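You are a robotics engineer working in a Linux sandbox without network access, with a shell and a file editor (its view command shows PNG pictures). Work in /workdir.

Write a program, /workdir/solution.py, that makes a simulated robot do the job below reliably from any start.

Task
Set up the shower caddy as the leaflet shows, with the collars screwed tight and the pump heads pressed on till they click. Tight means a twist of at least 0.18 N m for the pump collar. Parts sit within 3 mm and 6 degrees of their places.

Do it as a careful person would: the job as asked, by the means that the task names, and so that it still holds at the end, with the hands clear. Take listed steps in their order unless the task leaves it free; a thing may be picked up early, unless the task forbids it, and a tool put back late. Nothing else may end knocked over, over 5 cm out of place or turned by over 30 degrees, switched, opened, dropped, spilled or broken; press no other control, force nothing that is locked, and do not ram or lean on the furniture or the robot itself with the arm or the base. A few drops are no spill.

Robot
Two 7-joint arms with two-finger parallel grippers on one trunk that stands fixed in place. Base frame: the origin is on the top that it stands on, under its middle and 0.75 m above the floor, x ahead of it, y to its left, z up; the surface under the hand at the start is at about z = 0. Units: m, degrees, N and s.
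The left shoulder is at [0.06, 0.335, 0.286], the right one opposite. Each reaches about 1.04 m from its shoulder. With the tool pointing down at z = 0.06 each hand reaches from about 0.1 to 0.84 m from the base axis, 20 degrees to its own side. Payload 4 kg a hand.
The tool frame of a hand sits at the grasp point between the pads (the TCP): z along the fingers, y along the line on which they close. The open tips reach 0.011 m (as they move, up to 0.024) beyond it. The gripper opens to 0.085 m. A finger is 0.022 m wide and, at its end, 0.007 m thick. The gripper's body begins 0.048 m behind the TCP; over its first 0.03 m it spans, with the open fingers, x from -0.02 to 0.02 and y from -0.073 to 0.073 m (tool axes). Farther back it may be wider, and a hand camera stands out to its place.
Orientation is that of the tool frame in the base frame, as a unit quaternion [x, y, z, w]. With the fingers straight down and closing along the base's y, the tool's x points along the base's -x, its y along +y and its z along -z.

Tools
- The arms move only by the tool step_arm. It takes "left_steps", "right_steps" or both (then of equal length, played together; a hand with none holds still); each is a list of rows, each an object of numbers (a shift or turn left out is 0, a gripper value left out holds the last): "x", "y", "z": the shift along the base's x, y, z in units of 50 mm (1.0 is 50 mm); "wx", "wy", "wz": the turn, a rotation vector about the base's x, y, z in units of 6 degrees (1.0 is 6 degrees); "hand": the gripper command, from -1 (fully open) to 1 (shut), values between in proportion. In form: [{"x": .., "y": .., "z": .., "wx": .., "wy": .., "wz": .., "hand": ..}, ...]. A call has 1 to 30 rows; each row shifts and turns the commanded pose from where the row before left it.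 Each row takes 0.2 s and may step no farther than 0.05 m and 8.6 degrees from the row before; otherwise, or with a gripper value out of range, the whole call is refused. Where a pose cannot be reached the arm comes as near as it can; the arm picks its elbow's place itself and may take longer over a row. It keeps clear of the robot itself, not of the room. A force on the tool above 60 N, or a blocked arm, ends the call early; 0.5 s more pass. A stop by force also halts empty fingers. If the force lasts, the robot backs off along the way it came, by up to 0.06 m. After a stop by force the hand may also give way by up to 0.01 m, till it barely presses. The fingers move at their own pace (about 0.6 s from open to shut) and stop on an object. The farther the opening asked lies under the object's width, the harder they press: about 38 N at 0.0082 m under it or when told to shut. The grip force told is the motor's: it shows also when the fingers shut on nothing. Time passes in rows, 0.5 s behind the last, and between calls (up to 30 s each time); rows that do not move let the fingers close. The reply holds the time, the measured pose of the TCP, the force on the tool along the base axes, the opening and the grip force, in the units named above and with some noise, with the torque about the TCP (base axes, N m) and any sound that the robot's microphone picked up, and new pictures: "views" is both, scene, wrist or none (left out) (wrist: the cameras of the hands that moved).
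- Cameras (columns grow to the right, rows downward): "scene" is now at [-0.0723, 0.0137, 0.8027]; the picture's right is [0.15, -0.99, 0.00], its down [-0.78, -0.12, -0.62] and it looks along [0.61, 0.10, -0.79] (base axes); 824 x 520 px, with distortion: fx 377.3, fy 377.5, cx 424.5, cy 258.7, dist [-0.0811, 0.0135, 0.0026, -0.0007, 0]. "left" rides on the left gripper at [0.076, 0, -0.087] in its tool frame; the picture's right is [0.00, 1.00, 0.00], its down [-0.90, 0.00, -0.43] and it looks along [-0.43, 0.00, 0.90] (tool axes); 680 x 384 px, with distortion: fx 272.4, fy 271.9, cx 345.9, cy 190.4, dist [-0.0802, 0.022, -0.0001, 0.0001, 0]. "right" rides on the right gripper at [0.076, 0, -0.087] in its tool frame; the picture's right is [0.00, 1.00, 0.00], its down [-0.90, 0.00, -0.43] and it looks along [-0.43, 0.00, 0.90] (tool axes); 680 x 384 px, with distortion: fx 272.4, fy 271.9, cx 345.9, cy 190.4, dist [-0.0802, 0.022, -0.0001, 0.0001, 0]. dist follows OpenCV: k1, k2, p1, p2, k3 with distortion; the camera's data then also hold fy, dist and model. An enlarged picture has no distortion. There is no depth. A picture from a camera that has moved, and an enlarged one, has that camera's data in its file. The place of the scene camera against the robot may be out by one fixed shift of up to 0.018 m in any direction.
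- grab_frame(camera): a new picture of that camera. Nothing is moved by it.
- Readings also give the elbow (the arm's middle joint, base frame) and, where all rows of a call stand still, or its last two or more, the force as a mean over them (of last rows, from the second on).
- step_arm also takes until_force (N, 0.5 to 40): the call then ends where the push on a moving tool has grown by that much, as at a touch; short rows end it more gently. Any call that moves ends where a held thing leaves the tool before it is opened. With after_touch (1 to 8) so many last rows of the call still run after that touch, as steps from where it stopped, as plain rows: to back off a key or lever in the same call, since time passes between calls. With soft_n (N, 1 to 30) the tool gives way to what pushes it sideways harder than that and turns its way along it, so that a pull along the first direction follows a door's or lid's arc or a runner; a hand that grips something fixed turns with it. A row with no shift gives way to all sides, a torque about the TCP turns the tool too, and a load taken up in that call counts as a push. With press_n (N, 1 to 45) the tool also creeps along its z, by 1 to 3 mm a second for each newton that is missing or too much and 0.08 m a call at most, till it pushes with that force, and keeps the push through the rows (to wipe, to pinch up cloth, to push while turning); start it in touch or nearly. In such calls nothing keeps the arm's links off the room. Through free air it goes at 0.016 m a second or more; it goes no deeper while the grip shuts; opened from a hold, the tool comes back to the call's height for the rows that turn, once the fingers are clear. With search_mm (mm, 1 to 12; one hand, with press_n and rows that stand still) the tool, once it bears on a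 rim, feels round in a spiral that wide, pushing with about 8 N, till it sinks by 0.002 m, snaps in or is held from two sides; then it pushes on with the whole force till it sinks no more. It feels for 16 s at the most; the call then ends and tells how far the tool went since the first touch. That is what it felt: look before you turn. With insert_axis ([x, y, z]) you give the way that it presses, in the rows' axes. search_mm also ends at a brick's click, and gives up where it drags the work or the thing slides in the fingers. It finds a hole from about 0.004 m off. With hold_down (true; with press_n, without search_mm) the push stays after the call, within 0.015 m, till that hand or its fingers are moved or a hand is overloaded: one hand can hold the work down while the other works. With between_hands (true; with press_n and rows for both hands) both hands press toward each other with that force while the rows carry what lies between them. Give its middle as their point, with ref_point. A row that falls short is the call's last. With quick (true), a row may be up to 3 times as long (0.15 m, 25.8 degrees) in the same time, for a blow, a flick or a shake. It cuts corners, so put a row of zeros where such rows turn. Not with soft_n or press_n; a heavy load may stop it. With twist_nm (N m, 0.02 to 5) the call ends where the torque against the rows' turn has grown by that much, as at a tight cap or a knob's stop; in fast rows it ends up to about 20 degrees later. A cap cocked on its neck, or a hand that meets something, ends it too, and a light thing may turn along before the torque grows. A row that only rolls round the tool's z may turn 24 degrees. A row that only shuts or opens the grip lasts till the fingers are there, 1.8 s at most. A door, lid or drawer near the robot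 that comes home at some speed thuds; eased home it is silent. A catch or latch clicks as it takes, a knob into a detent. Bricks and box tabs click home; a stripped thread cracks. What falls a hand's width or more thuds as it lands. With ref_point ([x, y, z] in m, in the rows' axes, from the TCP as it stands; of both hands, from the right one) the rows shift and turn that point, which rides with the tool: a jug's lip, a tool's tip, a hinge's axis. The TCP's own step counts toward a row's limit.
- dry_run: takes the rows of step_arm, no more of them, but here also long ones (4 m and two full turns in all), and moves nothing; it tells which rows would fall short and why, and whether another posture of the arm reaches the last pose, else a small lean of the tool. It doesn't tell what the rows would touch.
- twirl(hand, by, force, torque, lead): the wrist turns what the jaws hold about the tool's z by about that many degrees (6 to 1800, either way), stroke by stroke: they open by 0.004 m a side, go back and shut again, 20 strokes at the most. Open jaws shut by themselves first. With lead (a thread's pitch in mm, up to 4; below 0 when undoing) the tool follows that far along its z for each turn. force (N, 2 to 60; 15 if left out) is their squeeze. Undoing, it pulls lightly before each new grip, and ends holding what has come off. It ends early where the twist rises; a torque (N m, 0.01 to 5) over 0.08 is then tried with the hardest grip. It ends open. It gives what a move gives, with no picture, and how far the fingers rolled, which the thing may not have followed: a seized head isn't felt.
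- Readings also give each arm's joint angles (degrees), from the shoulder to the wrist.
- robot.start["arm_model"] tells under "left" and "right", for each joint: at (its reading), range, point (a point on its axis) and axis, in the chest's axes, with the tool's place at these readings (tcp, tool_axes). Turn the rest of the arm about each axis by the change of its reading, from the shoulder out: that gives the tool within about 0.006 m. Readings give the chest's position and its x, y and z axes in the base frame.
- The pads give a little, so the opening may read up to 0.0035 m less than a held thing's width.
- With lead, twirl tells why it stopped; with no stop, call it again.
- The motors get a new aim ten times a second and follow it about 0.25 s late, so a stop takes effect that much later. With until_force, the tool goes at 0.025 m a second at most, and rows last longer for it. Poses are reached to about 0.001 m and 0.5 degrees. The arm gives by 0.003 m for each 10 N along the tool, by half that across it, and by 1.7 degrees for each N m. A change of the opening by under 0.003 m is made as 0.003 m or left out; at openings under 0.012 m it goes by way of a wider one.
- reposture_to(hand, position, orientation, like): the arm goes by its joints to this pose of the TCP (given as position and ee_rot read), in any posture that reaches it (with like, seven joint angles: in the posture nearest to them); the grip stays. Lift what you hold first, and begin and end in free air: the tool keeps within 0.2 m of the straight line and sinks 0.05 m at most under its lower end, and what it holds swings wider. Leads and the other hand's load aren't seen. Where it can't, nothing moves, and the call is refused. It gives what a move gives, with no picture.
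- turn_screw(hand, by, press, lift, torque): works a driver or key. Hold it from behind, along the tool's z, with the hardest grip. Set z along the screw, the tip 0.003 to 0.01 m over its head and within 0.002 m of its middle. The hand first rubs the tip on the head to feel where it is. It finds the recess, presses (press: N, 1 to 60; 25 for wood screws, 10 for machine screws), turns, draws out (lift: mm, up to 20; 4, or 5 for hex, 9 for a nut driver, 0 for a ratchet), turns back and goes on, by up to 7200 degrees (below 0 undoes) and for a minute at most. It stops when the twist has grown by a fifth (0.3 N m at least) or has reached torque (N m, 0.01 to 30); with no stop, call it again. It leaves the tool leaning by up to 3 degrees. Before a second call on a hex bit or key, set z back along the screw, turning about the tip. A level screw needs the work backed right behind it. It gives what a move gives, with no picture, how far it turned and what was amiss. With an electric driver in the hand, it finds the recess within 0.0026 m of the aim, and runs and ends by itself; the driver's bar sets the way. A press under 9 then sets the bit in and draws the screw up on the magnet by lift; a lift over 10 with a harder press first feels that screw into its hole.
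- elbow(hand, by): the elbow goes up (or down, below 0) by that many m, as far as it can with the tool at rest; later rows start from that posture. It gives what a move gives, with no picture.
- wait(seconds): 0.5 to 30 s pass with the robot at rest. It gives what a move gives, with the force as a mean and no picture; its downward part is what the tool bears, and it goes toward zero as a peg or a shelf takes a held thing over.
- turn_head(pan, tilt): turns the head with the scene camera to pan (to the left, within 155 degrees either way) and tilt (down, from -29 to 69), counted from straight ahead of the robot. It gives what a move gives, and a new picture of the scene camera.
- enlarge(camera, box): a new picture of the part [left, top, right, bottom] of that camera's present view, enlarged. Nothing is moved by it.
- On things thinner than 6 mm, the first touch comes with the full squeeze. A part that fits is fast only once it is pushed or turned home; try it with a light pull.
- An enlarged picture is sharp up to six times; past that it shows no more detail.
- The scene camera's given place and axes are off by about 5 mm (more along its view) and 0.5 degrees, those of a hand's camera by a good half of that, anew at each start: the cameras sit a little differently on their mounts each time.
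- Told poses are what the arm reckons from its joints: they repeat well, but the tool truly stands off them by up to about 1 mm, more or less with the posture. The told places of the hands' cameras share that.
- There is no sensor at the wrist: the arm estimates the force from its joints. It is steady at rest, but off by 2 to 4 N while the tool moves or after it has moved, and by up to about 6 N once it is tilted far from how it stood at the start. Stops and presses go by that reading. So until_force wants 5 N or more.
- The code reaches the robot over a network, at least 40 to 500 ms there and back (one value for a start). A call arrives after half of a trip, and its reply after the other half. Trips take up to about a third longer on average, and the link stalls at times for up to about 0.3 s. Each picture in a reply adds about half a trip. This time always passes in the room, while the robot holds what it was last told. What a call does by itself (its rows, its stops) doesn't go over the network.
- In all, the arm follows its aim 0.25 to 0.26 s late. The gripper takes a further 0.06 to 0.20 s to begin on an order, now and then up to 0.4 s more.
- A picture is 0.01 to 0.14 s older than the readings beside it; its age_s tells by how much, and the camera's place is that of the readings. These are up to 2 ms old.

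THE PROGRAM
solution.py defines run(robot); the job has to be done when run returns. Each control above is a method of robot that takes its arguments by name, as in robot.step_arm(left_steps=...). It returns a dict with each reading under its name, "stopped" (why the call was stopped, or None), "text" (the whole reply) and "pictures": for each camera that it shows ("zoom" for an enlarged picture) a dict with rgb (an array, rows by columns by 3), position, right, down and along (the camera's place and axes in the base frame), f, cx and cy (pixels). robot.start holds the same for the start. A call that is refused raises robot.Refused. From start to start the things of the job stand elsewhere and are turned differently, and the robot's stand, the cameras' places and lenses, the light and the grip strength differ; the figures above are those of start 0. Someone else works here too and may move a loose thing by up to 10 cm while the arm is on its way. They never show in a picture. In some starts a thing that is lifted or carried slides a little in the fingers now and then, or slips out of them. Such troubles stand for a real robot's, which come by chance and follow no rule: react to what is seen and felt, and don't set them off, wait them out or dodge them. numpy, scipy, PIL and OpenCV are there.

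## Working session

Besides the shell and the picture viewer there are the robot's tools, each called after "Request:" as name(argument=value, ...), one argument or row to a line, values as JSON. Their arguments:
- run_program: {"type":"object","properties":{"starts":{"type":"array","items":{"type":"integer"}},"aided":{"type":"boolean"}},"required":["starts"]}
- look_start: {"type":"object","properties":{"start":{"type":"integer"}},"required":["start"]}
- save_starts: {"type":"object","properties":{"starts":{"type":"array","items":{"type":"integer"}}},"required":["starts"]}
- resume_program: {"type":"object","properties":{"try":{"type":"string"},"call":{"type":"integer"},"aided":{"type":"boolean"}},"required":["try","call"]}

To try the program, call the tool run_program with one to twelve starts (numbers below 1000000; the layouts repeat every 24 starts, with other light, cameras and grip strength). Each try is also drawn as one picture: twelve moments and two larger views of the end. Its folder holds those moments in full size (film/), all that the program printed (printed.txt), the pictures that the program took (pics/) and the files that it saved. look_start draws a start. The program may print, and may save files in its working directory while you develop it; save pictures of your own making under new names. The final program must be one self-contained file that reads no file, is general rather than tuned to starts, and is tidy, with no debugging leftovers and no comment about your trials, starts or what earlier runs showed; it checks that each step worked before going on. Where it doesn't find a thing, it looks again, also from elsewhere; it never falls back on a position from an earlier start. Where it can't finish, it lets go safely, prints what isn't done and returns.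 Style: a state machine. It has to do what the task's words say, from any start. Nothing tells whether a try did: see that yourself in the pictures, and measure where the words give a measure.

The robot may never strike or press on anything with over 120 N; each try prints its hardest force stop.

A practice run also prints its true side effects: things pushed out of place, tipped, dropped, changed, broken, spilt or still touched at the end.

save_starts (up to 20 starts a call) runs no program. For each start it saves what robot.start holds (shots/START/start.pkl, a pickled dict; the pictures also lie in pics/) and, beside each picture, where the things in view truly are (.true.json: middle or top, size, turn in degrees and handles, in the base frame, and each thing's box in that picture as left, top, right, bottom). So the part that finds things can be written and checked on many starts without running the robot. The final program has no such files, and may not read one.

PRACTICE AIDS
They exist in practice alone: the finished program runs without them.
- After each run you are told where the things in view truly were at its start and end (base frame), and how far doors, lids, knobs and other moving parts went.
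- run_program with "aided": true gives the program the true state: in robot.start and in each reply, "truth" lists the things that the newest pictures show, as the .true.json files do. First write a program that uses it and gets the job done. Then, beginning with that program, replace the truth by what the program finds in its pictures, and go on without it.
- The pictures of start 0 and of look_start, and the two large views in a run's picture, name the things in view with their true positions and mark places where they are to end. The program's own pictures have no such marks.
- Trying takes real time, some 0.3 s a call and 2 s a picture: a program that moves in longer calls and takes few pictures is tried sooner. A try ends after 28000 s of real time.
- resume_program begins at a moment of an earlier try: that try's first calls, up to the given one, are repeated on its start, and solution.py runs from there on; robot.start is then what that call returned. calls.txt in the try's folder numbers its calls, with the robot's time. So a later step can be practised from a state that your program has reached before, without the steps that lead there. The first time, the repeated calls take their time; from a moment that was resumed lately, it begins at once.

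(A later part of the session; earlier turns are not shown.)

```bash
cd /workdir && ls -la . src dev && wc -l src/*.py
```

```text
.:
total 84
drwxr-xr-x 10 agent agent  4096 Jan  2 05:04 .
drwxr-xr-x 22 root  root   4096 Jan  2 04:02 ..
drwxr-xr-x  2 agent agent  4096 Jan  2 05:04 data
drwxr-xr-x  2 agent agent  4096 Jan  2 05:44 dev
drwxr-xr-x  2 agent agent  4096 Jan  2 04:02 pics
drwxr-xr-x 32 agent agent  4096 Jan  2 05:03 runs
drwxr-xr-x  2 agent agent  4096 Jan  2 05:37 scratch
drwxr-xr-x 26 agent agent  4096 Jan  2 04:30 shots
-rw-r--r--  1 agent agent 34334 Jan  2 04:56 solution.py
drwxr-xr-x  2 agent agent  4096 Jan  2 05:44 src
drwxr-xr-x  3 agent agent  4096 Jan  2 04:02 start0

dev:
total 92
drwxr-xr-x  2 agent agent 4096 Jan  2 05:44 .
drwxr-xr-x 10 agent agent 4096 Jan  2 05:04 ..
-rw-r--r--  1 agent agent  137 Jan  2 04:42 base.py
-rw-r--r--  1 agent agent 1891 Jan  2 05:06 d1.py
-rw-r--r--  1 agent agent 3677 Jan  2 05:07 d2.py
-rw-r--r--  1 agent agent 1643 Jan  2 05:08 d3.py
-rw-r--r--  1 agent agent 2171 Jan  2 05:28 data.py
-rw-r--r--  1 agent agent 1196 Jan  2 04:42 m1.py
-rw-r--r--  1 agent agent 2422 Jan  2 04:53 m2.py
-rw-r--r--  1 agent agent 3581 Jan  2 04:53 m3.py
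-rw-r--r--  1 agent agent 1893 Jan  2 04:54 m4.py
-rw-r--r--  1 agent agent 1089 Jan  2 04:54 m5.py
-rw-r--r--  1 agent agent 1279 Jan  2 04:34 p1.py
-rw-r--r--  1 agent agent 1171 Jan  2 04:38 p2.py
-rw-r--r--  1 agent agent 3841 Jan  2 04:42 p3.py
-rw-r--r--  1 agent agent 3662 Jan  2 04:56 p4.py
-rw-r--r--  1 agent agent 4834 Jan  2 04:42 probe_lib.py
-rw-r--r--  1 agent agent 1000 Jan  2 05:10 t1.py
-rw-r--r--  1 agent agent 1977 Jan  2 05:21 t2.py
-rw-r--r--  1 agent agent 1509 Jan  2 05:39 t3.py
-rw-r--r--  1 agent agent 2152 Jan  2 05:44 t4.py
-rw-r--r--  1 agent agent 2871 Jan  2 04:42 tools.py

src:
total 92
drwxr-xr-x  2 agent agent  4096 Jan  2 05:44 .
drwxr-xr-x 10 agent agent  4096 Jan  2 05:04 ..
-rw-r--r--  1 agent agent 11438 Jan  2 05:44 a_geometry.py
-rw-r--r--  1 agent agent 11297 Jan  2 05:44 b_models.py
-rw-r--r--  1 agent agent 13308 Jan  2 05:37 c_vision.py
-rw-r--r--  1 agent agent 16981 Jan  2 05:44 d_search.py
-rw-r--r--  1 agent agent  6489 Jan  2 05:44 e_robot.py
-rw-r--r--  1 agent agent 12724 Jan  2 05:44 f_planning.py
  260 src/a_geometry.py
  251 src/b_models.py
  256 src/c_vision.py
  329 src/d_search.py
  154 src/e_robot.py
  262 src/f_planning.py
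 1512 total
```

```bash
cd /workdir && cat src/a_geometry.py
```

```text
import functools
import itertools
from dataclasses import dataclass, field

import cv2
import numpy as np
from scipy.spatial import ConvexHull
from scipy.spatial.transform import Rotation


# ----------------------------------------------------------------- geometry

MM = 0.001
X, Y, Z = np.eye(3)


def norm(v):
    return np.sqrt(np.einsum("...i,...i", v, v))


def unit(v):
    return v / np.maximum(norm(v), 1e-12)[..., None]


def rotation_of(vector):
    """Rotation matrix, or a stack of them, from rotation vectors."""
    return Rotation.from_rotvec(vector.reshape(-1, 3)).as_matrix().reshape(vector.shape + (3,))


def turn(axis, degrees):
    return rotation_of(np.radians(degrees)[..., None] * np.asarray(axis))


def frame(position=(0, 0, 0), rotation=np.eye(3)):
    """Pose as a 4 x 4 matrix; stacks of positions and rotations give a stack."""
    position, rotation = np.asarray(position, float), np.asarray(rotation, float)
    pose = np.zeros(np.broadcast_shapes(position.shape[:-1], rotation.shape[:-2]) + (4, 4))
    pose[..., :3, :3], pose[..., :3, 3], pose[..., 3, 3] = rotation, position, 1
    return pose


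def at(x=0.0, y=0.0, z=0.0, yaw=0.0):
    """Pose from millimetres and degrees."""
    return frame(np.array([x, y, z]) * MM, turn(Z, yaw))


def inverse(pose):
    back = np.swapaxes(pose[..., :3, :3], -1, -2)
    return frame(-(back @ pose[..., :3, 3:])[..., 0], back)


def spin(pose, vectors):
    return vectors @ np.swapaxes(pose[..., :3, :3], -1, -2)


def apply(pose, points):
    return spin(pose, points) + (pose[..., None, :3, 3] if pose.ndim > 2 else pose[:3, 3])


def shifted(pose, by):
    return frame(pose[..., :3, 3] + by, pose[..., :3, :3])


def nudged(pose, twist):
    """The pose shifted by twist[:3] and turned about its origin by twist[3:], in base axes."""
    return frame(pose[..., :3, 3] + twist[..., :3], rotation_of(twist[..., 3:]) @ pose[..., :3, :3])


def difference(to, start):
    """The twist that nudges start onto to."""
    rotation = Rotation.from_matrix(to[:3, :3] @ start[:3, :3].T)
    return np.r_[to[:3, 3] - start[:3, 3], rotation.as_rotvec()]


def angle_between(a, b):
    return np.degrees(np.arccos(np.clip((unit(a) * unit(b)).sum(-1), -1, 1)))


def heading(vector):
    return np.degrees(np.arctan2(vector[..., 1], vector[..., 0]))


def wrapped(degrees):
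    return (degrees + 180) % 360 - 180


def spaced(low, high, step):
    """Middles of equal cells, none longer than step."""
    count = max(1, int(np.ceil((high - low) / step - 1e-6)))
    return low + (np.arange(count) + 0.5) * (high - low) / count


class Solids:
    """A set of boxes and cylinders (about their z) for ray casting and clearance."""

    def __init__(self, poses=(), halves=(), rounds=()):
        self.poses = np.reshape(poses, (-1, 4, 4)).astype(float)
        self.halves = np.reshape(halves, (-1, 3)).astype(float)
        self.rounds = np.array(rounds, bool)

    def __add__(self, other):
        return Solids(np.concatenate([self.poses, other.poses]),
                      np.concatenate([self.halves, other.halves]),
                      np.concatenate([self.rounds, other.rounds]))

    def __len__(self):
        return len(self.poses)

    def moved(self, pose):
        return Solids(pose @ self.poses, self.halves, self.rounds)

    def grown(self, by):
        return Solids(self.poses, np.maximum(self.halves + by, 1e-5), self.rounds)

    def only(self, keep):
        return Solids(self.poses[keep], self.halves[keep], self.rounds[keep])

    def local(self, points):
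        """The points in each solid's own axes, as three arrays of solids by points."""
        back = np.moveaxis(inverse(self.poses)[:, :3], 1, 0).astype(np.float32)
        return back[..., :3] @ points.T.astype(np.float32) + back[..., 3:]

    def distances(self, points):
        """Signed distances, solids by points."""
        out = np.abs(self.local(points))
        out[0, self.rounds] = np.hypot(*out[:2, self.rounds])
        out -= self.halves.T[..., None]
        out[1, self.rounds] = -1
        return np.sqrt(np.square(np.maximum(out, 0)).sum(0)) + np.minimum(out.max(0), 0)

    def near(self, points, reach):
        """Those that may come within reach of the points."""
        middle = (points.min(0) + points.max(0)) / 2
        return self.only(self.distances(middle[None])[:, 0] < norm(points - middle).max() + reach)

    def entries(self, eye, points):
        """Fraction of the way from eye to each point at which each solid is entered (inf: missed)."""
        start, halves = self.local(eye[None]), self.halves.T[..., None].astype(np.float32)
        way = self.local(points) - start
        way[np.abs(way) < 1e-9] = 1e-9
        middle, half = -start / way, halves / np.abs(way)
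        s, w = start[:2, self.rounds], way[:2, self.rounds]
        speed = (w * w).sum(0)
        gap = halves[0, self.rounds] ** 2 - (s[0] * w[1] - s[1] * w[0]) ** 2 / speed
        middle[0, self.rounds] = -(s * w).sum(0) / speed
        half[0, self.rounds] = np.sign(gap) * np.sqrt(np.abs(gap) / speed)
        enter, leave = (middle - half).max(0), (middle + half).min(0)
        return np.where((enter < leave) & (enter > 0), enter, np.inf)

    def hide(self, eye, points):
        return (self.entries(eye, points) < 1).any(0)


class Shape:
    """A rigid model built in millimetres: solids, edge samples and coloured surface samples."""

    def __init__(self, colours="", step=3.0, trust=1.0):
        self.colours, self.step = frozenset(colours.split()), step
        self.trust = trust  # weight of the colour against the edges
        self.solids = Solids()
        self.edges = np.zeros((0, 14))  # core point, tangent, two face normals, radius, owner
        self.skin = np.zeros((0, 7))  # point, normal, area
        self.hull = np.zeros((0, 3))
        self.hollow = None  # finer solids, where a finger may reach inside

    @property
    def middle(self):
        return (self.hull.min(0) + self.hull.max(0)) / 2

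    @property
    def radius(self):
        return norm(self.hull - self.middle).max()

    def add_edge(self, points, tangent, first, second, radius=0.0):
        rows = np.zeros((len(points), 14))
        rows[:, :3], rows[:, 3:6], rows[:, 6:9], rows[:, 9:12] = points * MM, tangent, first, second
        rows[:, 12:] = radius * MM, len(self.solids) - 1
        self.edges = np.vstack([self.edges, rows])

    def add_skin(self, points, normal, area):
        rows = np.zeros((len(points), 7))
        rows[:, :3], rows[:, 3:6], rows[:, 6] = points * MM, normal, area
        self.skin = np.vstack([self.skin, rows])

    def box(self, size, middle, upright=0.0, level=0.0, axes=np.eye(3), drawn=True):
        """A box; upright and level are the radii of its z edges and of the others."""
        half, middle = np.array(size) / 2, np.array(middle, float)
        self.solids += Solids(frame(middle * MM, axes), half * MM, [False])
        corners = np.array(list(itertools.product((-1, 1), repeat=3)))
        self.hull = np.vstack([self.hull, (corners * (half - 0.4 * level) @ axes.T + middle) * MM])
        for i in range(3 if drawn else 0):
            j, k = (i + 1) % 3, (i + 2) % 3
            radius, trim = (upright, level) if i == 2 else (level, upright)
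            run = spaced(trim - half[i], half[i] - trim, self.step)[:, None] * axes[:, i]
            for a, b in itertools.product((-1, 1), repeat=2):
                core = middle + a * (half[j] - radius) * axes[:, j] + b * (half[k] - radius) * axes[:, k]
                self.add_edge(core + run, axes[:, i], a * axes[:, j], b * axes[:, k], radius)
            cells = np.array(list(itertools.product(*(spaced(-half[n], half[n], 2.5 * self.step) for n in (j, k)))))
            for a in (-1, 1):
                face = middle + a * half[i] * axes[:, i] + cells @ axes[:, [j, k]].T
                self.add_skin(face, a * axes[:, i], 4 * half[j] * half[k] / len(cells))
        return self

    def outline(self, size, middle, axes=np.eye(3), sunk=True):
        """The rim of a rectangular pocket, or the border of a label, on the last solid."""
        half = np.array(size) / 2
        for i, a in itertools.product((0, 1), (-1, 1)):
            run = spaced(-half[i], half[i], self.step)[:, None] * axes[:, i]
            points = np.array(middle) + a * half[1 - i] * axes[:, 1 - i] + run
            self.add_edge(points, axes[:, i], axes[:, 2], -a * axes[:, 1 - i] if sunk else axes[:, 2])
        local = np.abs((self.skin[:, :3] / MM - middle) @ axes)
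        self.skin = self.skin[~(local < np.r_[half, 0.1]).all(1)]
        return self

    def circle(self, radius, middle, up, outward=1, axes=np.eye(3)):
        angles = spaced(0, 2 * np.pi, min(self.step / radius, 0.4))
        rim = np.c_[np.cos(angles), np.sin(angles)] @ axes[:, :2].T
        self.add_edge(middle + radius * rim, np.cross(axes[:, 2], rim), outward * rim, up * axes[:, 2])
        return rim

    def cylinder(self, diameter, low, high, base=(0, 0, 0), axes=np.eye(3), rims=(-1, 1), drawn=True):
        radius, axis, base = diameter / 2, axes[:, 2], np.array(base, float)
        self.solids += Solids(frame((base + (low + high) / 2 * axis) * MM, axes),
                              np.array([radius, radius, (high - low) / 2]) * MM, [True])
        ring = spin(frame(rotation=axes), turn(Z, np.arange(0, 360, 30.0))[:, :, 0])
        for up, level in ((-1, low), (1, high)):
            self.hull = np.vstack([self.hull, (base + level * axis + radius * ring) * MM])
            if drawn and up in rims:
                self.circle(radius, base + level * axis, up, axes=axes)
                self.add_skin(base + level * axis + 0.7 * radius * ring, up * axis, np.pi * radius ** 2 / 12)
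        if drawn:
            for side in (-1, 1):
                self.add_edge(base + spaced(low, high, self.step)[:, None] * axis, side * axis, 0, 0, radius)
            levels = spaced(low, high, 2.5 * self.step)
            for level in levels:
                self.add_skin(base + level * axis + radius * ring, ring,
                              np.pi * diameter * (high - low) / 12 / len(levels))
        return self

    def bore(self, diameter, level, up):
        """The mouth of a hole along z in the last solid."""
        self.circle(diameter / 2, level * Z, up, outward=-1)
        return self

    def contour(self, pose, eye, edges=None):
        """Edge points, tangents and outward normals as seen from eye, with which face it and which are borders."""
        edges = self.edges if edges is None else edges
        core, along = apply(pose, edges[:, :3]), spin(pose, edges[:, 3:6])
        first, second, radius = spin(pose, edges[:, 6:9]), spin(pose, edges[:, 9:12]), edges[:, 12]
        ray = core - eye
        across = np.cross(along, ray)
        out = unit(across)
        out *= np.where((out * (first + second)).sum(-1) < 0, -1, 1)[..., None]
        sees = [(normal * ray).sum(-1) + radius <= 0 for normal in (first, second)]
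        barrel = ~edges[:, 6:9].any(1)
        border = (sees[0] != sees[1]) | barrel
        swell = 1 / np.sqrt(np.maximum(1 - (radius / np.maximum(norm(across), 1e-6)) ** 2, 0.5))
        point = core + radius[:, None] * np.where(border[..., None], out * swell[..., None], unit(first + second))
        facing = (border | sees[0] & (radius < 1.6 * MM)) & (norm(across) > 0.2 * norm(ray))
        return point, along, out, facing, border
```

```bash
cd /workdir && cat src/b_models.py
```

```text
# ------------------------------------------------------- models of the things

ORDER = ("teal", "purple", "orange")  # as the leaflet shows them, from the end away from the dish
BOTTLE_X = (-128.2, -53.1, 22.0)  # caddy frame in mm: x toward the dish's end, the slots at -y
ROW_Y, SLOT_Y, BRUSH_X, DISH_X = 14.9, -36.2, 73.0, 128.1
CADDY_TOP = 30.0
ALONG_X = turn(Y, 90)


def caddy_shape():
    shape = Shape("grey").box((336, 108, CADDY_TOP - 2.5), (0, 0, CADDY_TOP / 2 + 1.25), upright=7.5)
    for x in BOTTLE_X:
        shape.outline((51.4, 51.4), (x, ROW_Y, CADDY_TOP)).outline((51.3, 4.6), (x, SLOT_Y, CADDY_TOP))
    return shape.outline((23.4, 33.5), (BRUSH_X, ROW_Y, CADDY_TOP)).outline((59.4, 86.5), (DISH_X, 0, CADDY_TOP))


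def bottle_shape(colour):
    shape = Shape(colour).box((50, 50, 95), (0, 0, 47.5), 2.8, 2.8)
    for yaw in (0, 90, 180, 270):
        face = turn(Z, yaw) @ turn(X, 90)
        shape.outline((40.3, 40.3), 25 * face[:, 2] + 56 * Z, face, sunk=False)
    return shape.cylinder(25.2, 95, 111.4).bore(19.5, 111.4, 1)


def tube_shape():
    shape = Shape("white", 2).cylinder(24.3, 0, 2, rims=(1,))
    shape.cylinder(14, 2, 18).cylinder(9, 18, 26.8, rims=()).cylinder(7, 26.8, 35.4, rims=(1,))
    return shape.cylinder(16.3, -31, 0, rims=()).cylinder(10, -37, -31, drawn=False).cylinder(5, -99.5, -40, rims=())


def collar_shape():
    shape = Shape("chrome white grey black", 2).cylinder(33.6, 0, 18.5).bore(14.7, 18.5, 1).bore(28.3, 0, -1)
    shape.skin = shape.skin[np.abs(shape.skin[:, 5]) > 0.5]
    return shape


def head_shape():
    shape = Shape("black chrome", 2).cylinder(19.2, 0, 14, rims=(-1,)).cylinder(24, 15.8, 19.6)
    shape.edges = shape.edges[(shape.edges[:, 13] == 0) | (shape.edges[:, 11] >= 0)]
    shape.cylinder(5.8, 12, 27, (0, 0, 15.8), ALONG_X, rims=())
    return shape.cylinder(5.4, 0, 6, (26.5, 0, 15.8), turn(Y, 125), rims=(1,))


def plate_shape(colour):
    return Shape(colour, 2).box((50, 3.7, 34), (0, 0, 17), 0.6, 0.6)


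def dish_shape():
    shape = Shape("white chrome").box((58, 85, 22), (0, 0, 11), 3.9, 0.6).outline((50, 77.3), (0, 0, 22))
    shape.add_skin(np.array(list(itertools.product(spaced(-22, 22, 8), spaced(-36, 36, 8), [20]))), Z, 64)
    walls = Shape().box((58, 85, 4), (0, 0, 2))
    for side in (-1, 1):
        walls.box((4, 85, 22), (27 * side, 0, 11)).box((58, 4, 22), (0, 40.5 * side, 11))
    shape.hollow = walls.solids
    return shape


def grid_shape():
    shape = Shape("timber")
    for x in (-24, -8, 8, 24):
        shape.box((9.7, 85, 8), (x, 0, 11), 0.7, 0.7)
    for y in (-31.7, 31.7):
        shape.box((49, 11.5, 7), (0, y, 3.5), 0.7, 0.7)
    return shape


def soap_shape():
    return Shape("green").box((44, 70, 22), (0, 0, 11), 3.7, 3.7)


def brush_shape():
    shape = Shape("timber", 2).box((11, 32, 88), (0, 0, 44), 1.5, 1.5)
    shape.skin = shape.skin[(shape.skin[:, 3] == 0) | (shape.skin[:, 2] > 77 * MM)]
    return shape.box((21, 26, 73.5), (0, 0, 39.25), drawn=False)


def rack_shape():
    """The board with the rack for the tubes, the pegs for the heads and a holder; origin under the middle tube."""
    shape = Shape("wood", 5).box((270, 230, 10), (95, 0, 5)).box((40, 220, 8), (0, 0, 112))
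    for y in (-106, 106):
        shape.box((40, 8, 98), (0, y, 59))
    for y in (-75, 0, 75):
        shape.cylinder(16, 10, 22, (125, y, 0), drawn=False)
    for side in (-1, 1):
        shape.box((45, 5, 14), (195.3, 15 * side, 17)).box((5, 25, 14), (195.3 + 20 * side, 0, 17), drawn=False)
    return shape


def tray_shape(stocked=False):
    """The board with the slots for the name plates, with or without them; origin under the middle slot."""
    shape = Shape("wood", 5).box((270, 230, 12), (19.5, 0, 6), upright=6)
    skin, shape.step = shape.skin, 2.5
    for y in (-75, 0, 75) if stocked else ():
        shape.box((3.7, 50, 26), (0, y, 25))
    shape.skin = skin
    return shape


def leaflet_shape(lean=27.0):
    """Origin under the middle of the sheet's lower edge, x out of its printed side."""
    slope = turn(Y, -lean)
    shape = Shape("white chrome grey", 10, trust=0.3).box((2, 420, 297), 148.5 * slope[:, 2] + 2 * Z, axes=slope)
    shape.box((190, 420, 2), (-95, 0, 1))
    return shape.box((90, 270, 150), (-125, 0, 77), drawn=False)


def tub_shape():
    return Shape("white chrome orange", 8, trust=0.6).box((312, 222, 75), (0, 0, 37.5), upright=22).outline((296, 206), (0, 0, 75))


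# --------------------------------------------------------- model of the robot

OPEN = 0.085
PAD_LENGTH, PAD_WIDTH = 38.0, 22.0


def tip_reach(opening):
    """How far the fingertips stand beyond the TCP."""
    return (23.6 - 57.15 + np.sqrt(57.15 ** 2 - (opening / MM / 2 - 6.2) ** 2)) * MM


@functools.lru_cache(maxsize=None)
def hand_shape(opening):
    """Gripper, camera and wrist in the tool frame; the first two solids are the pads."""
    half, tip = opening / MM / 2, tip_reach(opening) / MM
    shape = Shape()

    def block(x, y, z):
        low, high = np.sort([x, y, z]).T
        shape.box(high - low, (low + high) / 2, drawn=False)

    def link(start, end, width):
        way = np.r_[0, np.subtract(end, start)]
        shape.box((width, 14, norm(way) + 12), np.r_[0, start] + way / 2,
                  axes=np.c_[X, np.cross(unit(way), X), unit(way)], drawn=False)

    for s in (-1, 1):
        block((-11, 11), (s * half, s * (half + 6.7)), (tip - PAD_LENGTH, tip))
    for s in (-1, 1):
        block((-8, 8), (s * (half + 6.7), s * (half + 13)), (tip - 46, tip - 6.5))
        block((-14, 14), (s * (half + 1), s * (half + 26)), (tip - 55, tip - 42))
    for s in (-1, 1):
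        link((s * (half + 25.5), tip - 51), (s * (54 + 0.22 * half), -68 - 0.013 * half ** 2), 28)
        link((s * (half + 7), tip - 46), (s * 12.7, -86), 39)
    block((-20, 20), (-25, 25), (-78, -48))
    block((-30, 30), (-45, 45), (-100, -76))
    block((-52, -36), (-20, 20), (-118, -85))
    shape.cylinder(77, -150, -86, drawn=False)
    block((62, 97), (-22, 22), (-116, -84))
    block((36, 66), (-10, 10), (-126, -100))
    block((30, 82), (-46, 46), (-185, -132))
    return shape.cylinder(86, -260, -150, drawn=False)


def surface_points(solids, steps):
    """Points all over the solids' surfaces, with the index of the solid that each lies on."""
    points, owners = [], []
    for i, (pose, half, is_round, step) in enumerate(zip(solids.poses, solids.halves, solids.rounds, steps)):
        ticks = [np.linspace(-1, 1, int(np.ceil(2 * h / step)) + 1) for h in half]
        grid = np.stack(np.meshgrid(*ticks), -1).reshape(-1, 3)
        grid = grid[np.abs(grid).max(1) > 0.999]
        if is_round:
            grid[:, :2] = unit(grid[:, :2]) * np.abs(grid[:, :2]).max(1, keepdims=True)
        points.append(apply(pose, grid * half))
        owners.append(np.full(len(grid), i))
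    return np.vstack(points), np.concatenate(owners)


@functools.lru_cache(maxsize=None)
def hand_points(opening, coarse=False):
    """Points on the hand in the tool frame, and the room that each needs."""
    solids = hand_shape(opening).solids
    steps, needs = np.repeat([[3.7, 1.0], [6, 2.5], [9, 4.5], [13, 8]], [2, 4, 4, len(solids) - 10], 0).T * MM
    points, owners = surface_points(solids, np.maximum(2 * steps, 0.014) if coarse else steps)
    corner = np.maximum(np.abs(points[:, [0, 2]] - (0, tip_reach(opening) - 0.019)) - (0.006, 0.014), 0)
    keep = (owners > 1) | (norm(corner) < 5.3 * MM) | coarse
    keep &= solids.grown(-MM).distances(points).min(0) > 0
    return points[keep], needs[owners[keep]]


class Kinematics:
    """Closed-form postures of one arm with the elbow in the upright plane through shoulder and wrist."""

    def __init__(self, name, start):
        model = start["arm_model"][name]
        joints = np.array(model["point"])
        self.side = 1 if name == "left" else -1
        self.shoulder = joints[1] + start["chest position"]
        self.upper, self.fore = norm(joints[3] - joints[1]), norm(joints[5] - joints[3])
        self.hand = norm(np.array(model["tcp"]) - joints[5])

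    def wrist(self, tools):
        return tools[..., :3, 3] - self.hand * tools[..., :3, 2]

    def solve(self, tools):
        """Joint angles, and the least margin to a limit in degrees (below 0: out of reach)."""
        way = self.wrist(tools) - self.shoulder
        span, level = norm(way), norm(way[..., :2])
        a, b = self.upper, self.fore
        swing = heading(way) + self.side * np.degrees(0.0065 / np.maximum(level, 0.05))
        bend = np.degrees(np.arccos(np.clip((span ** 2 - a * a - b * b) / (2 * a * b), -1, 1)))
        lift = np.degrees(np.arctan2(level, way[..., 2])
                          - np.arccos(np.clip((a * a + span ** 2 - b * b) / (2 * a * span), -1, 1)))
        rest = np.swapaxes(turn(Z, swing) @ turn(Y, lift + bend), -1, -2) @ tools[..., :3, :3] @ turn(Z, 180)
        twist, fold = heading(rest[..., :, 2]), angle_between(rest[..., :, 2], Z)
        roll = heading(rest[..., 2, :] * (-1, 1, 1))
        joints = np.stack([-self.side * swing, lift, 0 * lift, bend, self.side * twist, fold, self.side * roll], -1)
        margin = np.min([bend - 14, 141 - bend, fold - 15, 113 - fold, 120 - np.abs(twist),
                         162 - np.abs(roll), 110 - np.abs(swing)], 0)
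        return joints, margin

    def link_points(self, tools):
        """Points along the middle of the upper arm, the forearm and the wrist."""
        joints, _ = self.solve(tools)
        elbows = self.shoulder + self.upper * (turn(Z, -self.side * joints[:, 0]) @ turn(Y, joints[:, 1]))[..., 2]
        wrists = self.wrist(tools)
        return np.concatenate([np.linspace(self.shoulder, elbows, 8)[3:], np.linspace(elbows, wrists, 7),
                               [wrists + 0.04 * tools[:, :3, 2]]]).swapaxes(0, 1)


def sweep(start, end, extra_turns, fractions):
    """Poses along a straight move: the tool's z swings over directly, the roll may go the long way round."""
    swing = np.cross(start[:3, 2], end[:3, 2])
    swing = unit(swing) * np.radians(angle_between(start[:3, 2], end[:3, 2]))
    swung = rotation_of(swing) @ start[:3, :3]
    roll = heading(swung.T @ end[:3, 0]) + 360 * extra_turns
    rotations = rotation_of(fractions[:, None] * swing) @ start[:3, :3] @ turn(Z, roll * fractions)
    size = norm(end[:3, 3] - start[:3, 3]), np.hypot(roll, np.degrees(norm(swing)))
    return frame(start[:3, 3] + fractions[:, None] * (end[:3, 3] - start[:3, 3]), rotations), size


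def paced(start, end, extra_turns=0, stride=0.048):
    """The poses of the rows of one straight move that starts and ends gently."""
    _, (length, angle) = sweep(start, end, extra_turns, np.ones(1))
    need = max(length / stride, angle / 8.3)
    for count in itertools.count(1):
        speeds = np.minimum(1, 0.36 * np.minimum(np.arange(count) + 1, np.arange(count, 0, -1)))
        if speeds.sum() >= need:
            return sweep(start, end, extra_turns, np.cumsum(speeds) / speeds.sum())[0]


def as_rows(start, poses):
    rows = []
    for pose in poses:
        twist = difference(pose, start)
        values = np.r_[twist[:3] / 0.05, np.degrees(twist[3:]) / 6]
        rows.append(dict(zip(("x", "y", "z", "wx", "wy", "wz"), values.tolist())))
        start = pose
    return rows
```

```bash
cd /workdir && cat src/c_vision.py
```

```text
# ------------------------------------------------------------------- vision

# Colours relative to the table's, as (brightness, red over green, blue over green) in logarithms:
# the share of the picture, the mean, and the lower triangle of the spread.
COLOURS = {
    "table": (4, -0.01, 0.00, 0.00, 0.160, -0.002, 0.015, 0.005, -0.001, 0.017),
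    "wood": (3, 0.04, 0.17, -0.14, 0.177, -0.008, 0.023, 0.013, -0.010, 0.024),
    "floor": (1, -1.15, 0.42, -0.12, 0.250, 0, 0.080, 0, 0, 0.060),
    "other": (1, -0.60, 0.10, -0.05, 0.600, 0, 0.400, 0, 0, 0.400),
    "grey": (1, -0.33, 0.05, 0.09, 0.141, 0.004, 0.015, 0.004, 0.001, 0.018),
    "white": (1, 0.11, 0.09, 0.01, 0.182, -0.020, 0.026, 0.029, -0.021, 0.027),
    "black": (1, -0.78, 0.13, -0.03, 0.254, 0.000, 0.043, -0.010, -0.074, 0.040),
    "chrome": (0.5, -0.41, 0.11, 0.02, 0.332, -0.025, 0.030, 0.028, -0.038, 0.032),
    "bristle": (0.5, -0.46, 0.24, -0.28, 0.299, -0.013, 0.070, 0.021, -0.101, 0.036),
    "timber": (1, -0.25, 0.30, -0.38, 0.310, -0.034, 0.025, 0.062, -0.042, 0.049),
    "green": (1, 0.03, -0.05, -0.23, 0.200, -0.007, 0.032, 0.020, 0.008, 0.029),
    "teal": (1, -0.50, -0.53, -0.02, 0.274, 0.062, 0.268, 0.010, -0.029, 0.032),
    "purple": (1, -0.41, 0.38, 0.57, 0.233, -0.021, 0.085, -0.023, 0.140, 0.098),
    "orange": (1, -0.51, 0.57, -0.58, 0.271, -0.048, 0.089, 0.075, -0.146, 0.098),
}


@dataclass
class Camera:
    """What is learnt about a camera: the error of its told pose and the colour in which it shows the table."""
    mount: np.ndarray = field(default_factory=lambda: np.eye(4))
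    table: np.ndarray = None

    def balance(self, views):
        """Take the commonest pale green in the working area for the table."""
        area = np.array(list(itertools.product(spaced(0.25, 0.7, 0.01), spaced(-0.55, 0.55, 0.01), [0.0])))
        samples = []
        for view in views:
            pixels, _ = view.project(area)
            x, y = pixels[view.contains(pixels) & ~view.robot.hide(view.eye, area)].astype(int).T
            samples.append(np.log(view.rgb[y, x] + 10.0))
        samples = np.vstack(samples)
        tints, tint = samples[:, [0, 2]] - samples[:, 1:2], np.array([-0.04, -0.1])
        prior = np.exp(-0.5 * norm((tints - tint) / (0.08, 0.15)) ** 2)
        prior *= samples[:, 1] > np.quantile(samples[:, 1], 0.3)
        for width in (0.06, 0.04, 0.03, 0.03, 0.03):
            weight = prior * np.exp(-0.5 * (norm(tints - tint) / width) ** 2) + 1e-12
            tint = weight @ tints / weight.sum()
        self.table = weight @ samples / weight.sum()


class View:
    """One picture with its camera and with the robot's own solids as they stood."""

    def __init__(self, picture, camera, robot=Solids()):
        self.rgb = np.ascontiguousarray(picture["rgb"])
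        left, _, right = np.linalg.svd(np.c_[picture["right"], picture["down"], picture["along"]])
        self.told = frame(picture["position"], left @ right)
        self.camera, self.robot = camera, robot
        self.focal = np.array([picture["f"], picture.get("fy", picture["f"])])
        self.middle = np.array([picture["cx"], picture["cy"]])
        self.lens = np.array(picture.get("dist", np.zeros(5)), float)
        self.size = np.array(self.rgb.shape[1::-1])
        self.cache = {}

    @property
    def pose(self):
        return self.told @ self.camera.mount

    @property
    def eye(self):
        return self.pose[:3, 3]

    def project(self, points):
        """Pixel places and depths."""
        pose = self.pose
        local = (points - pose[:3, 3]) @ pose[:3, :3]
        depth = np.maximum(local[..., 2], 1e-3)
        flat = local[..., :2] / depth[..., None]
        if self.lens.any():
            k1, k2, p1, p2, _ = self.lens
            x, y = flat[..., 0], flat[..., 1]
            r2 = np.minimum(x * x + y * y, 4)
            flat = flat * (1 + r2 * (k1 + k2 * r2))[..., None] + np.stack(
                [2 * p1 * x * y + p2 * (r2 + 2 * x * x), p1 * (r2 + 2 * y * y) + 2 * p2 * x * y], -1)
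        return flat * self.focal + self.middle, depth

    def rays(self, pixels):
        """Directions of unit depth through the pixels."""
        flat = ((pixels - self.middle) / self.focal).reshape(-1, 1, 2)
        flat = cv2.undistortPoints(flat, np.eye(3), self.lens)[:, 0]
        return spin(self.pose, np.c_[flat, np.ones(len(flat))])

    def contains(self, pixels, margin=2):
        return ((pixels > margin) & (pixels < self.size - 1 - margin)).all(-1)

    def cached(self, key, make):
        if key not in self.cache:
            self.cache[key] = make()
        return self.cache[key]

    def slopes(self, blur):
        """Colour gradients along x and y, as step heights relative to the local brightness."""
        def make():
            smooth = cv2.GaussianBlur(self.rgb.astype(np.float32), (0, 0), blur)
            level = cv2.GaussianBlur(smooth.mean(2), (0, 0), 2 + 2 * blur)[..., None] + 30
            gain = np.float32(2.5 * np.hypot(blur, 1) / 8) / level
            return [cv2.Sobel(smooth, -1, *order) * gain for order in ((1, 0), (0, 1))]
        return self.cached(("slopes", blur), make)

    def classify(self):
        """Each colour's chance at each pixel, in 255ths; a clipped channel counts as at least that bright."""
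        smooth = cv2.GaussianBlur(self.rgb.astype(np.float32), (0, 0), 0.8)
        red, green, blue = cv2.split(np.log(smooth + 10) - self.camera.table.astype(np.float32))
        light, warm, cool = (red + green + blue) / 3, red - green, blue - green
        clipped = smooth[..., 0] > 248, smooth[..., 1] > 248
        chances = {}
        for name, (share, l, w, c, ll, wl, ww, cl, cw, cc) in COLOURS.items():
            first = (light - l) / ll
            second, third = warm - w - wl * first, cool - c - cl * first
            second = np.where(clipped[0] & (second < 0), 0.2 * second, second) / ww
            third = (np.where(clipped[1] & (third > 0), 0.3 * third, third) - cw * second) / cc
            chances[name] = share / (ll * ww * cc) / np.square(np.square(5 + first ** 2 + second ** 2 + third ** 2))
        total = sum(chances.values())
        return {name: (255 * chance / total).astype(np.uint8) for name, chance in chances.items()}

    def chance(self, colours):
        chances = self.cached("chances", self.classify)
        return sum(chances[name] for name in colours) * np.float32(1 / 255)


def sample(image, pixels):
    """Bilinear values at a 2-D array of pixel places."""
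    return cv2.remap(image, pixels.astype(np.float32), None, cv2.INTER_LINEAR, borderMode=cv2.BORDER_REPLICATE)


@dataclass
class Match:
    """Model edge points of one view with the picture's edges across them."""
    points: np.ndarray
    normals: np.ndarray
    offsets: np.ndarray  # candidate places along each normal
    strengths: np.ndarray
    grain: np.ndarray  # size of a pixel at each point
    rows: np.ndarray

    def nearest(self, moved, width):
        """Offset and support of the most plausible edge, once the points have moved so far."""
        width = np.hypot(width, 0.6 * self.grain)[:, None]
        support = self.strengths * np.exp(-0.5 * ((self.offsets - moved[:, None]) / width) ** 2)
        best = support.argmax(1)[:, None]
        return np.take_along_axis(self.offsets, best, 1)[:, 0], np.take_along_axis(support, best, 1)[:, 0]


def match_edges(view, shape, pose, others, reach):
    """Search the picture across each visible model edge, up to reach to either side."""
    eye = view.eye
    point, along, out, facing, _ = shape.contour(pose, eye)
    pixel, depth = view.project(point)
    rows = np.flatnonzero(facing & view.contains(pixel, 4))
    if len(rows):
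        own = shape.solids.moved(pose).grown(-0.3 * MM).entries(eye, point[rows]) < 1
        own[shape.edges[rows, 13].astype(int), np.arange(len(rows))] = False
        hiders = others + view.robot
        hiders = hiders.near(np.vstack([eye, point[rows]]), 0)
        rows = rows[~own.any(0) & ~hiders.hide(eye, point[rows])]
    if len(rows) < 4:
        return None
    point, out, pixel = point[rows], out[rows], pixel[rows]
    tangent = unit(view.project(point + 1e-4 * along[rows])[0] - pixel)
    normal = tangent[:, ::-1] * (1, -1)
    scale = ((view.project(point + 1e-4 * out)[0] - pixel) * normal).sum(1) / 1e-4
    normal, scale = normal * np.sign(scale)[:, None], np.abs(scale)
    span = max(reach * np.median(scale), 3.0)
    blur = 0.8 if span < 10 else 1.5 if span < 24 else 2.6
    steps = np.linspace(-span, span, 2 * int(np.ceil(span / (0.6 * blur))) + 1)
    places = pixel[:, None] + steps[:, None] * normal[:, None]
    gx, gy = (sample(image, places) for image in view.slopes(blur))
    crossing = norm(gx * normal[:, :1, None] + gy * normal[:, 1:, None])
    response = crossing - norm(gx * tangent[:, :1, None] + gy * tangent[:, 1:, None])
    before, here, after = crossing[:, :-2], crossing[:, 1:-1], crossing[:, 2:]
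    peak = (here >= before) & (here > after)
    fine = np.where(peak, (before - after) / np.minimum(2 * (before - 2 * here + after), -1e-9), 0)
    height = np.clip(response[:, 1:-1] - 0.02, 0, None) * peak
    strengths = height / (height + 0.06) * (0.5 + 0.5 * height / (height.max(1, keepdims=True) + 1e-6))
    offsets = (steps[1:-1] + fine * (steps[1] - steps[0])) / scale[:, None]
    return Match(point, out, offsets, strengths, 1 / scale, rows)


def levers(match, origin):
    """How a twist about origin moves the matched points along their normals."""
    return np.c_[match.normals, np.cross(match.points - origin, match.normals)]


def weights(match, support):
    return support / (np.hypot(0.5 * match.grain, 0.25 * MM) ** 2 * 4)


def refine(shape, pose, views, others, doubt, reaches=(6, 3, 1.5), axes=None):
    """Align the model's edges with all views. doubt: deviations (mm, degrees) in the given axes or the pose's."""
    axes = np.kron(np.eye(2), pose[:3, :3] if axes is None else axes)
    prior = axes @ np.diag(np.r_[np.array(doubt[:3]) * MM, np.radians(doubt[3:])] ** -2) @ axes.T
    anchor, matches = pose, []
    for reach in np.array(reaches) * MM:
        matches = [m for m in (match_edges(v, shape, pose, others, reach) for v in views) if m]
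        arms = [levers(m, pose[:3, 3]) for m in matches]
        twist, pull = np.zeros(6), prior @ difference(anchor, pose)
        for width in reach * np.array([0.6, 0.45, 0.3, 0.2, 0.2]):
            stiffness, force = prior.copy(), pull.copy()
            for match, arm in zip(matches, arms):
                offset, support = match.nearest(arm @ twist, width)
                weighted = arm.T * weights(match, support)
                stiffness += weighted @ arm
                force += weighted @ offset
            twist = np.linalg.solve(stiffness, force)
        pose = nudged(pose, twist)
    return pose


def edge_support(shape, pose, views, others, width=0.6):
    """Mean support of the visible model edges, and how many views' worth of them there are."""
    matches = [m for m in (match_edges(v, shape, pose, others, 3 * width * MM) for v in views) if m]
    support = np.concatenate([[]] + [m.nearest(np.zeros(len(m.rows)), width * MM)[1] for m in matches])
    return support.sum() / (len(support) + 5), len(support) / (0.4 * len(shape.edges))


def calibrate(things, views, others, reaches=(8, 5, 3, 2, 1.5, 1.5)):
    """Fit the cameras' mounts together with (shape, pose) things that lie flat on the table."""
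    mounts = list({id(v.camera): v.camera.mount for v in views}.values())
    poses = [pose for _, pose in things]
    count = 6 * (len(poses) + len(mounts))
    flat = np.r_[1, 1, 0.1 * MM, np.radians([0.03, 0.03, 90])]
    loose = np.r_[np.full(3, 4 * MM), np.radians(np.full(3, 0.5))]
    prior = np.r_[np.tile(flat, len(poses)), np.tile(loose, len(mounts))] ** -2
    for reach in np.array(reaches) * MM:
        state = np.concatenate([difference(pose, start) for pose, (_, start) in zip(poses, things)]
                               + [difference(mount, np.eye(4)) for mount in mounts])
        terms = []
        for (i, (shape, _)), view in itertools.product(enumerate(things), views):
            match = match_edges(view, shape, poses[i], others, reach)
            if match:
                arm = np.zeros((len(match.rows), count))
                j = len(poses) + [id(m) for m in mounts].index(id(view.camera.mount))
                arm[:, 6 * i:6 * i + 6] = levers(match, poses[i][:3, 3])
                arm[:, 6 * j:6 * j + 6] = -levers(match, view.eye) @ np.kron(np.eye(2), view.told[:3, :3])
                terms.append((match, arm))
        step = np.zeros(count)
        for width in reach * np.array([0.6, 0.45, 0.3, 0.2, 0.2]):
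            stiffness, force = np.diag(prior), -prior * state
            for match, arm in terms:
                offset, support = match.nearest(arm @ step, width)
                weighted = arm.T * weights(match, support) * 0.05
                stiffness += weighted @ arm
                force += weighted @ offset
            step = np.linalg.solve(stiffness, force)
        poses = [nudged(pose, twist) for pose, twist in zip(poses, step.reshape(-1, 6))]
        for mount, twist in zip(mounts, step.reshape(-1, 6)[len(poses):]):
            mount[:] = nudged(mount, twist)
    return poses
```

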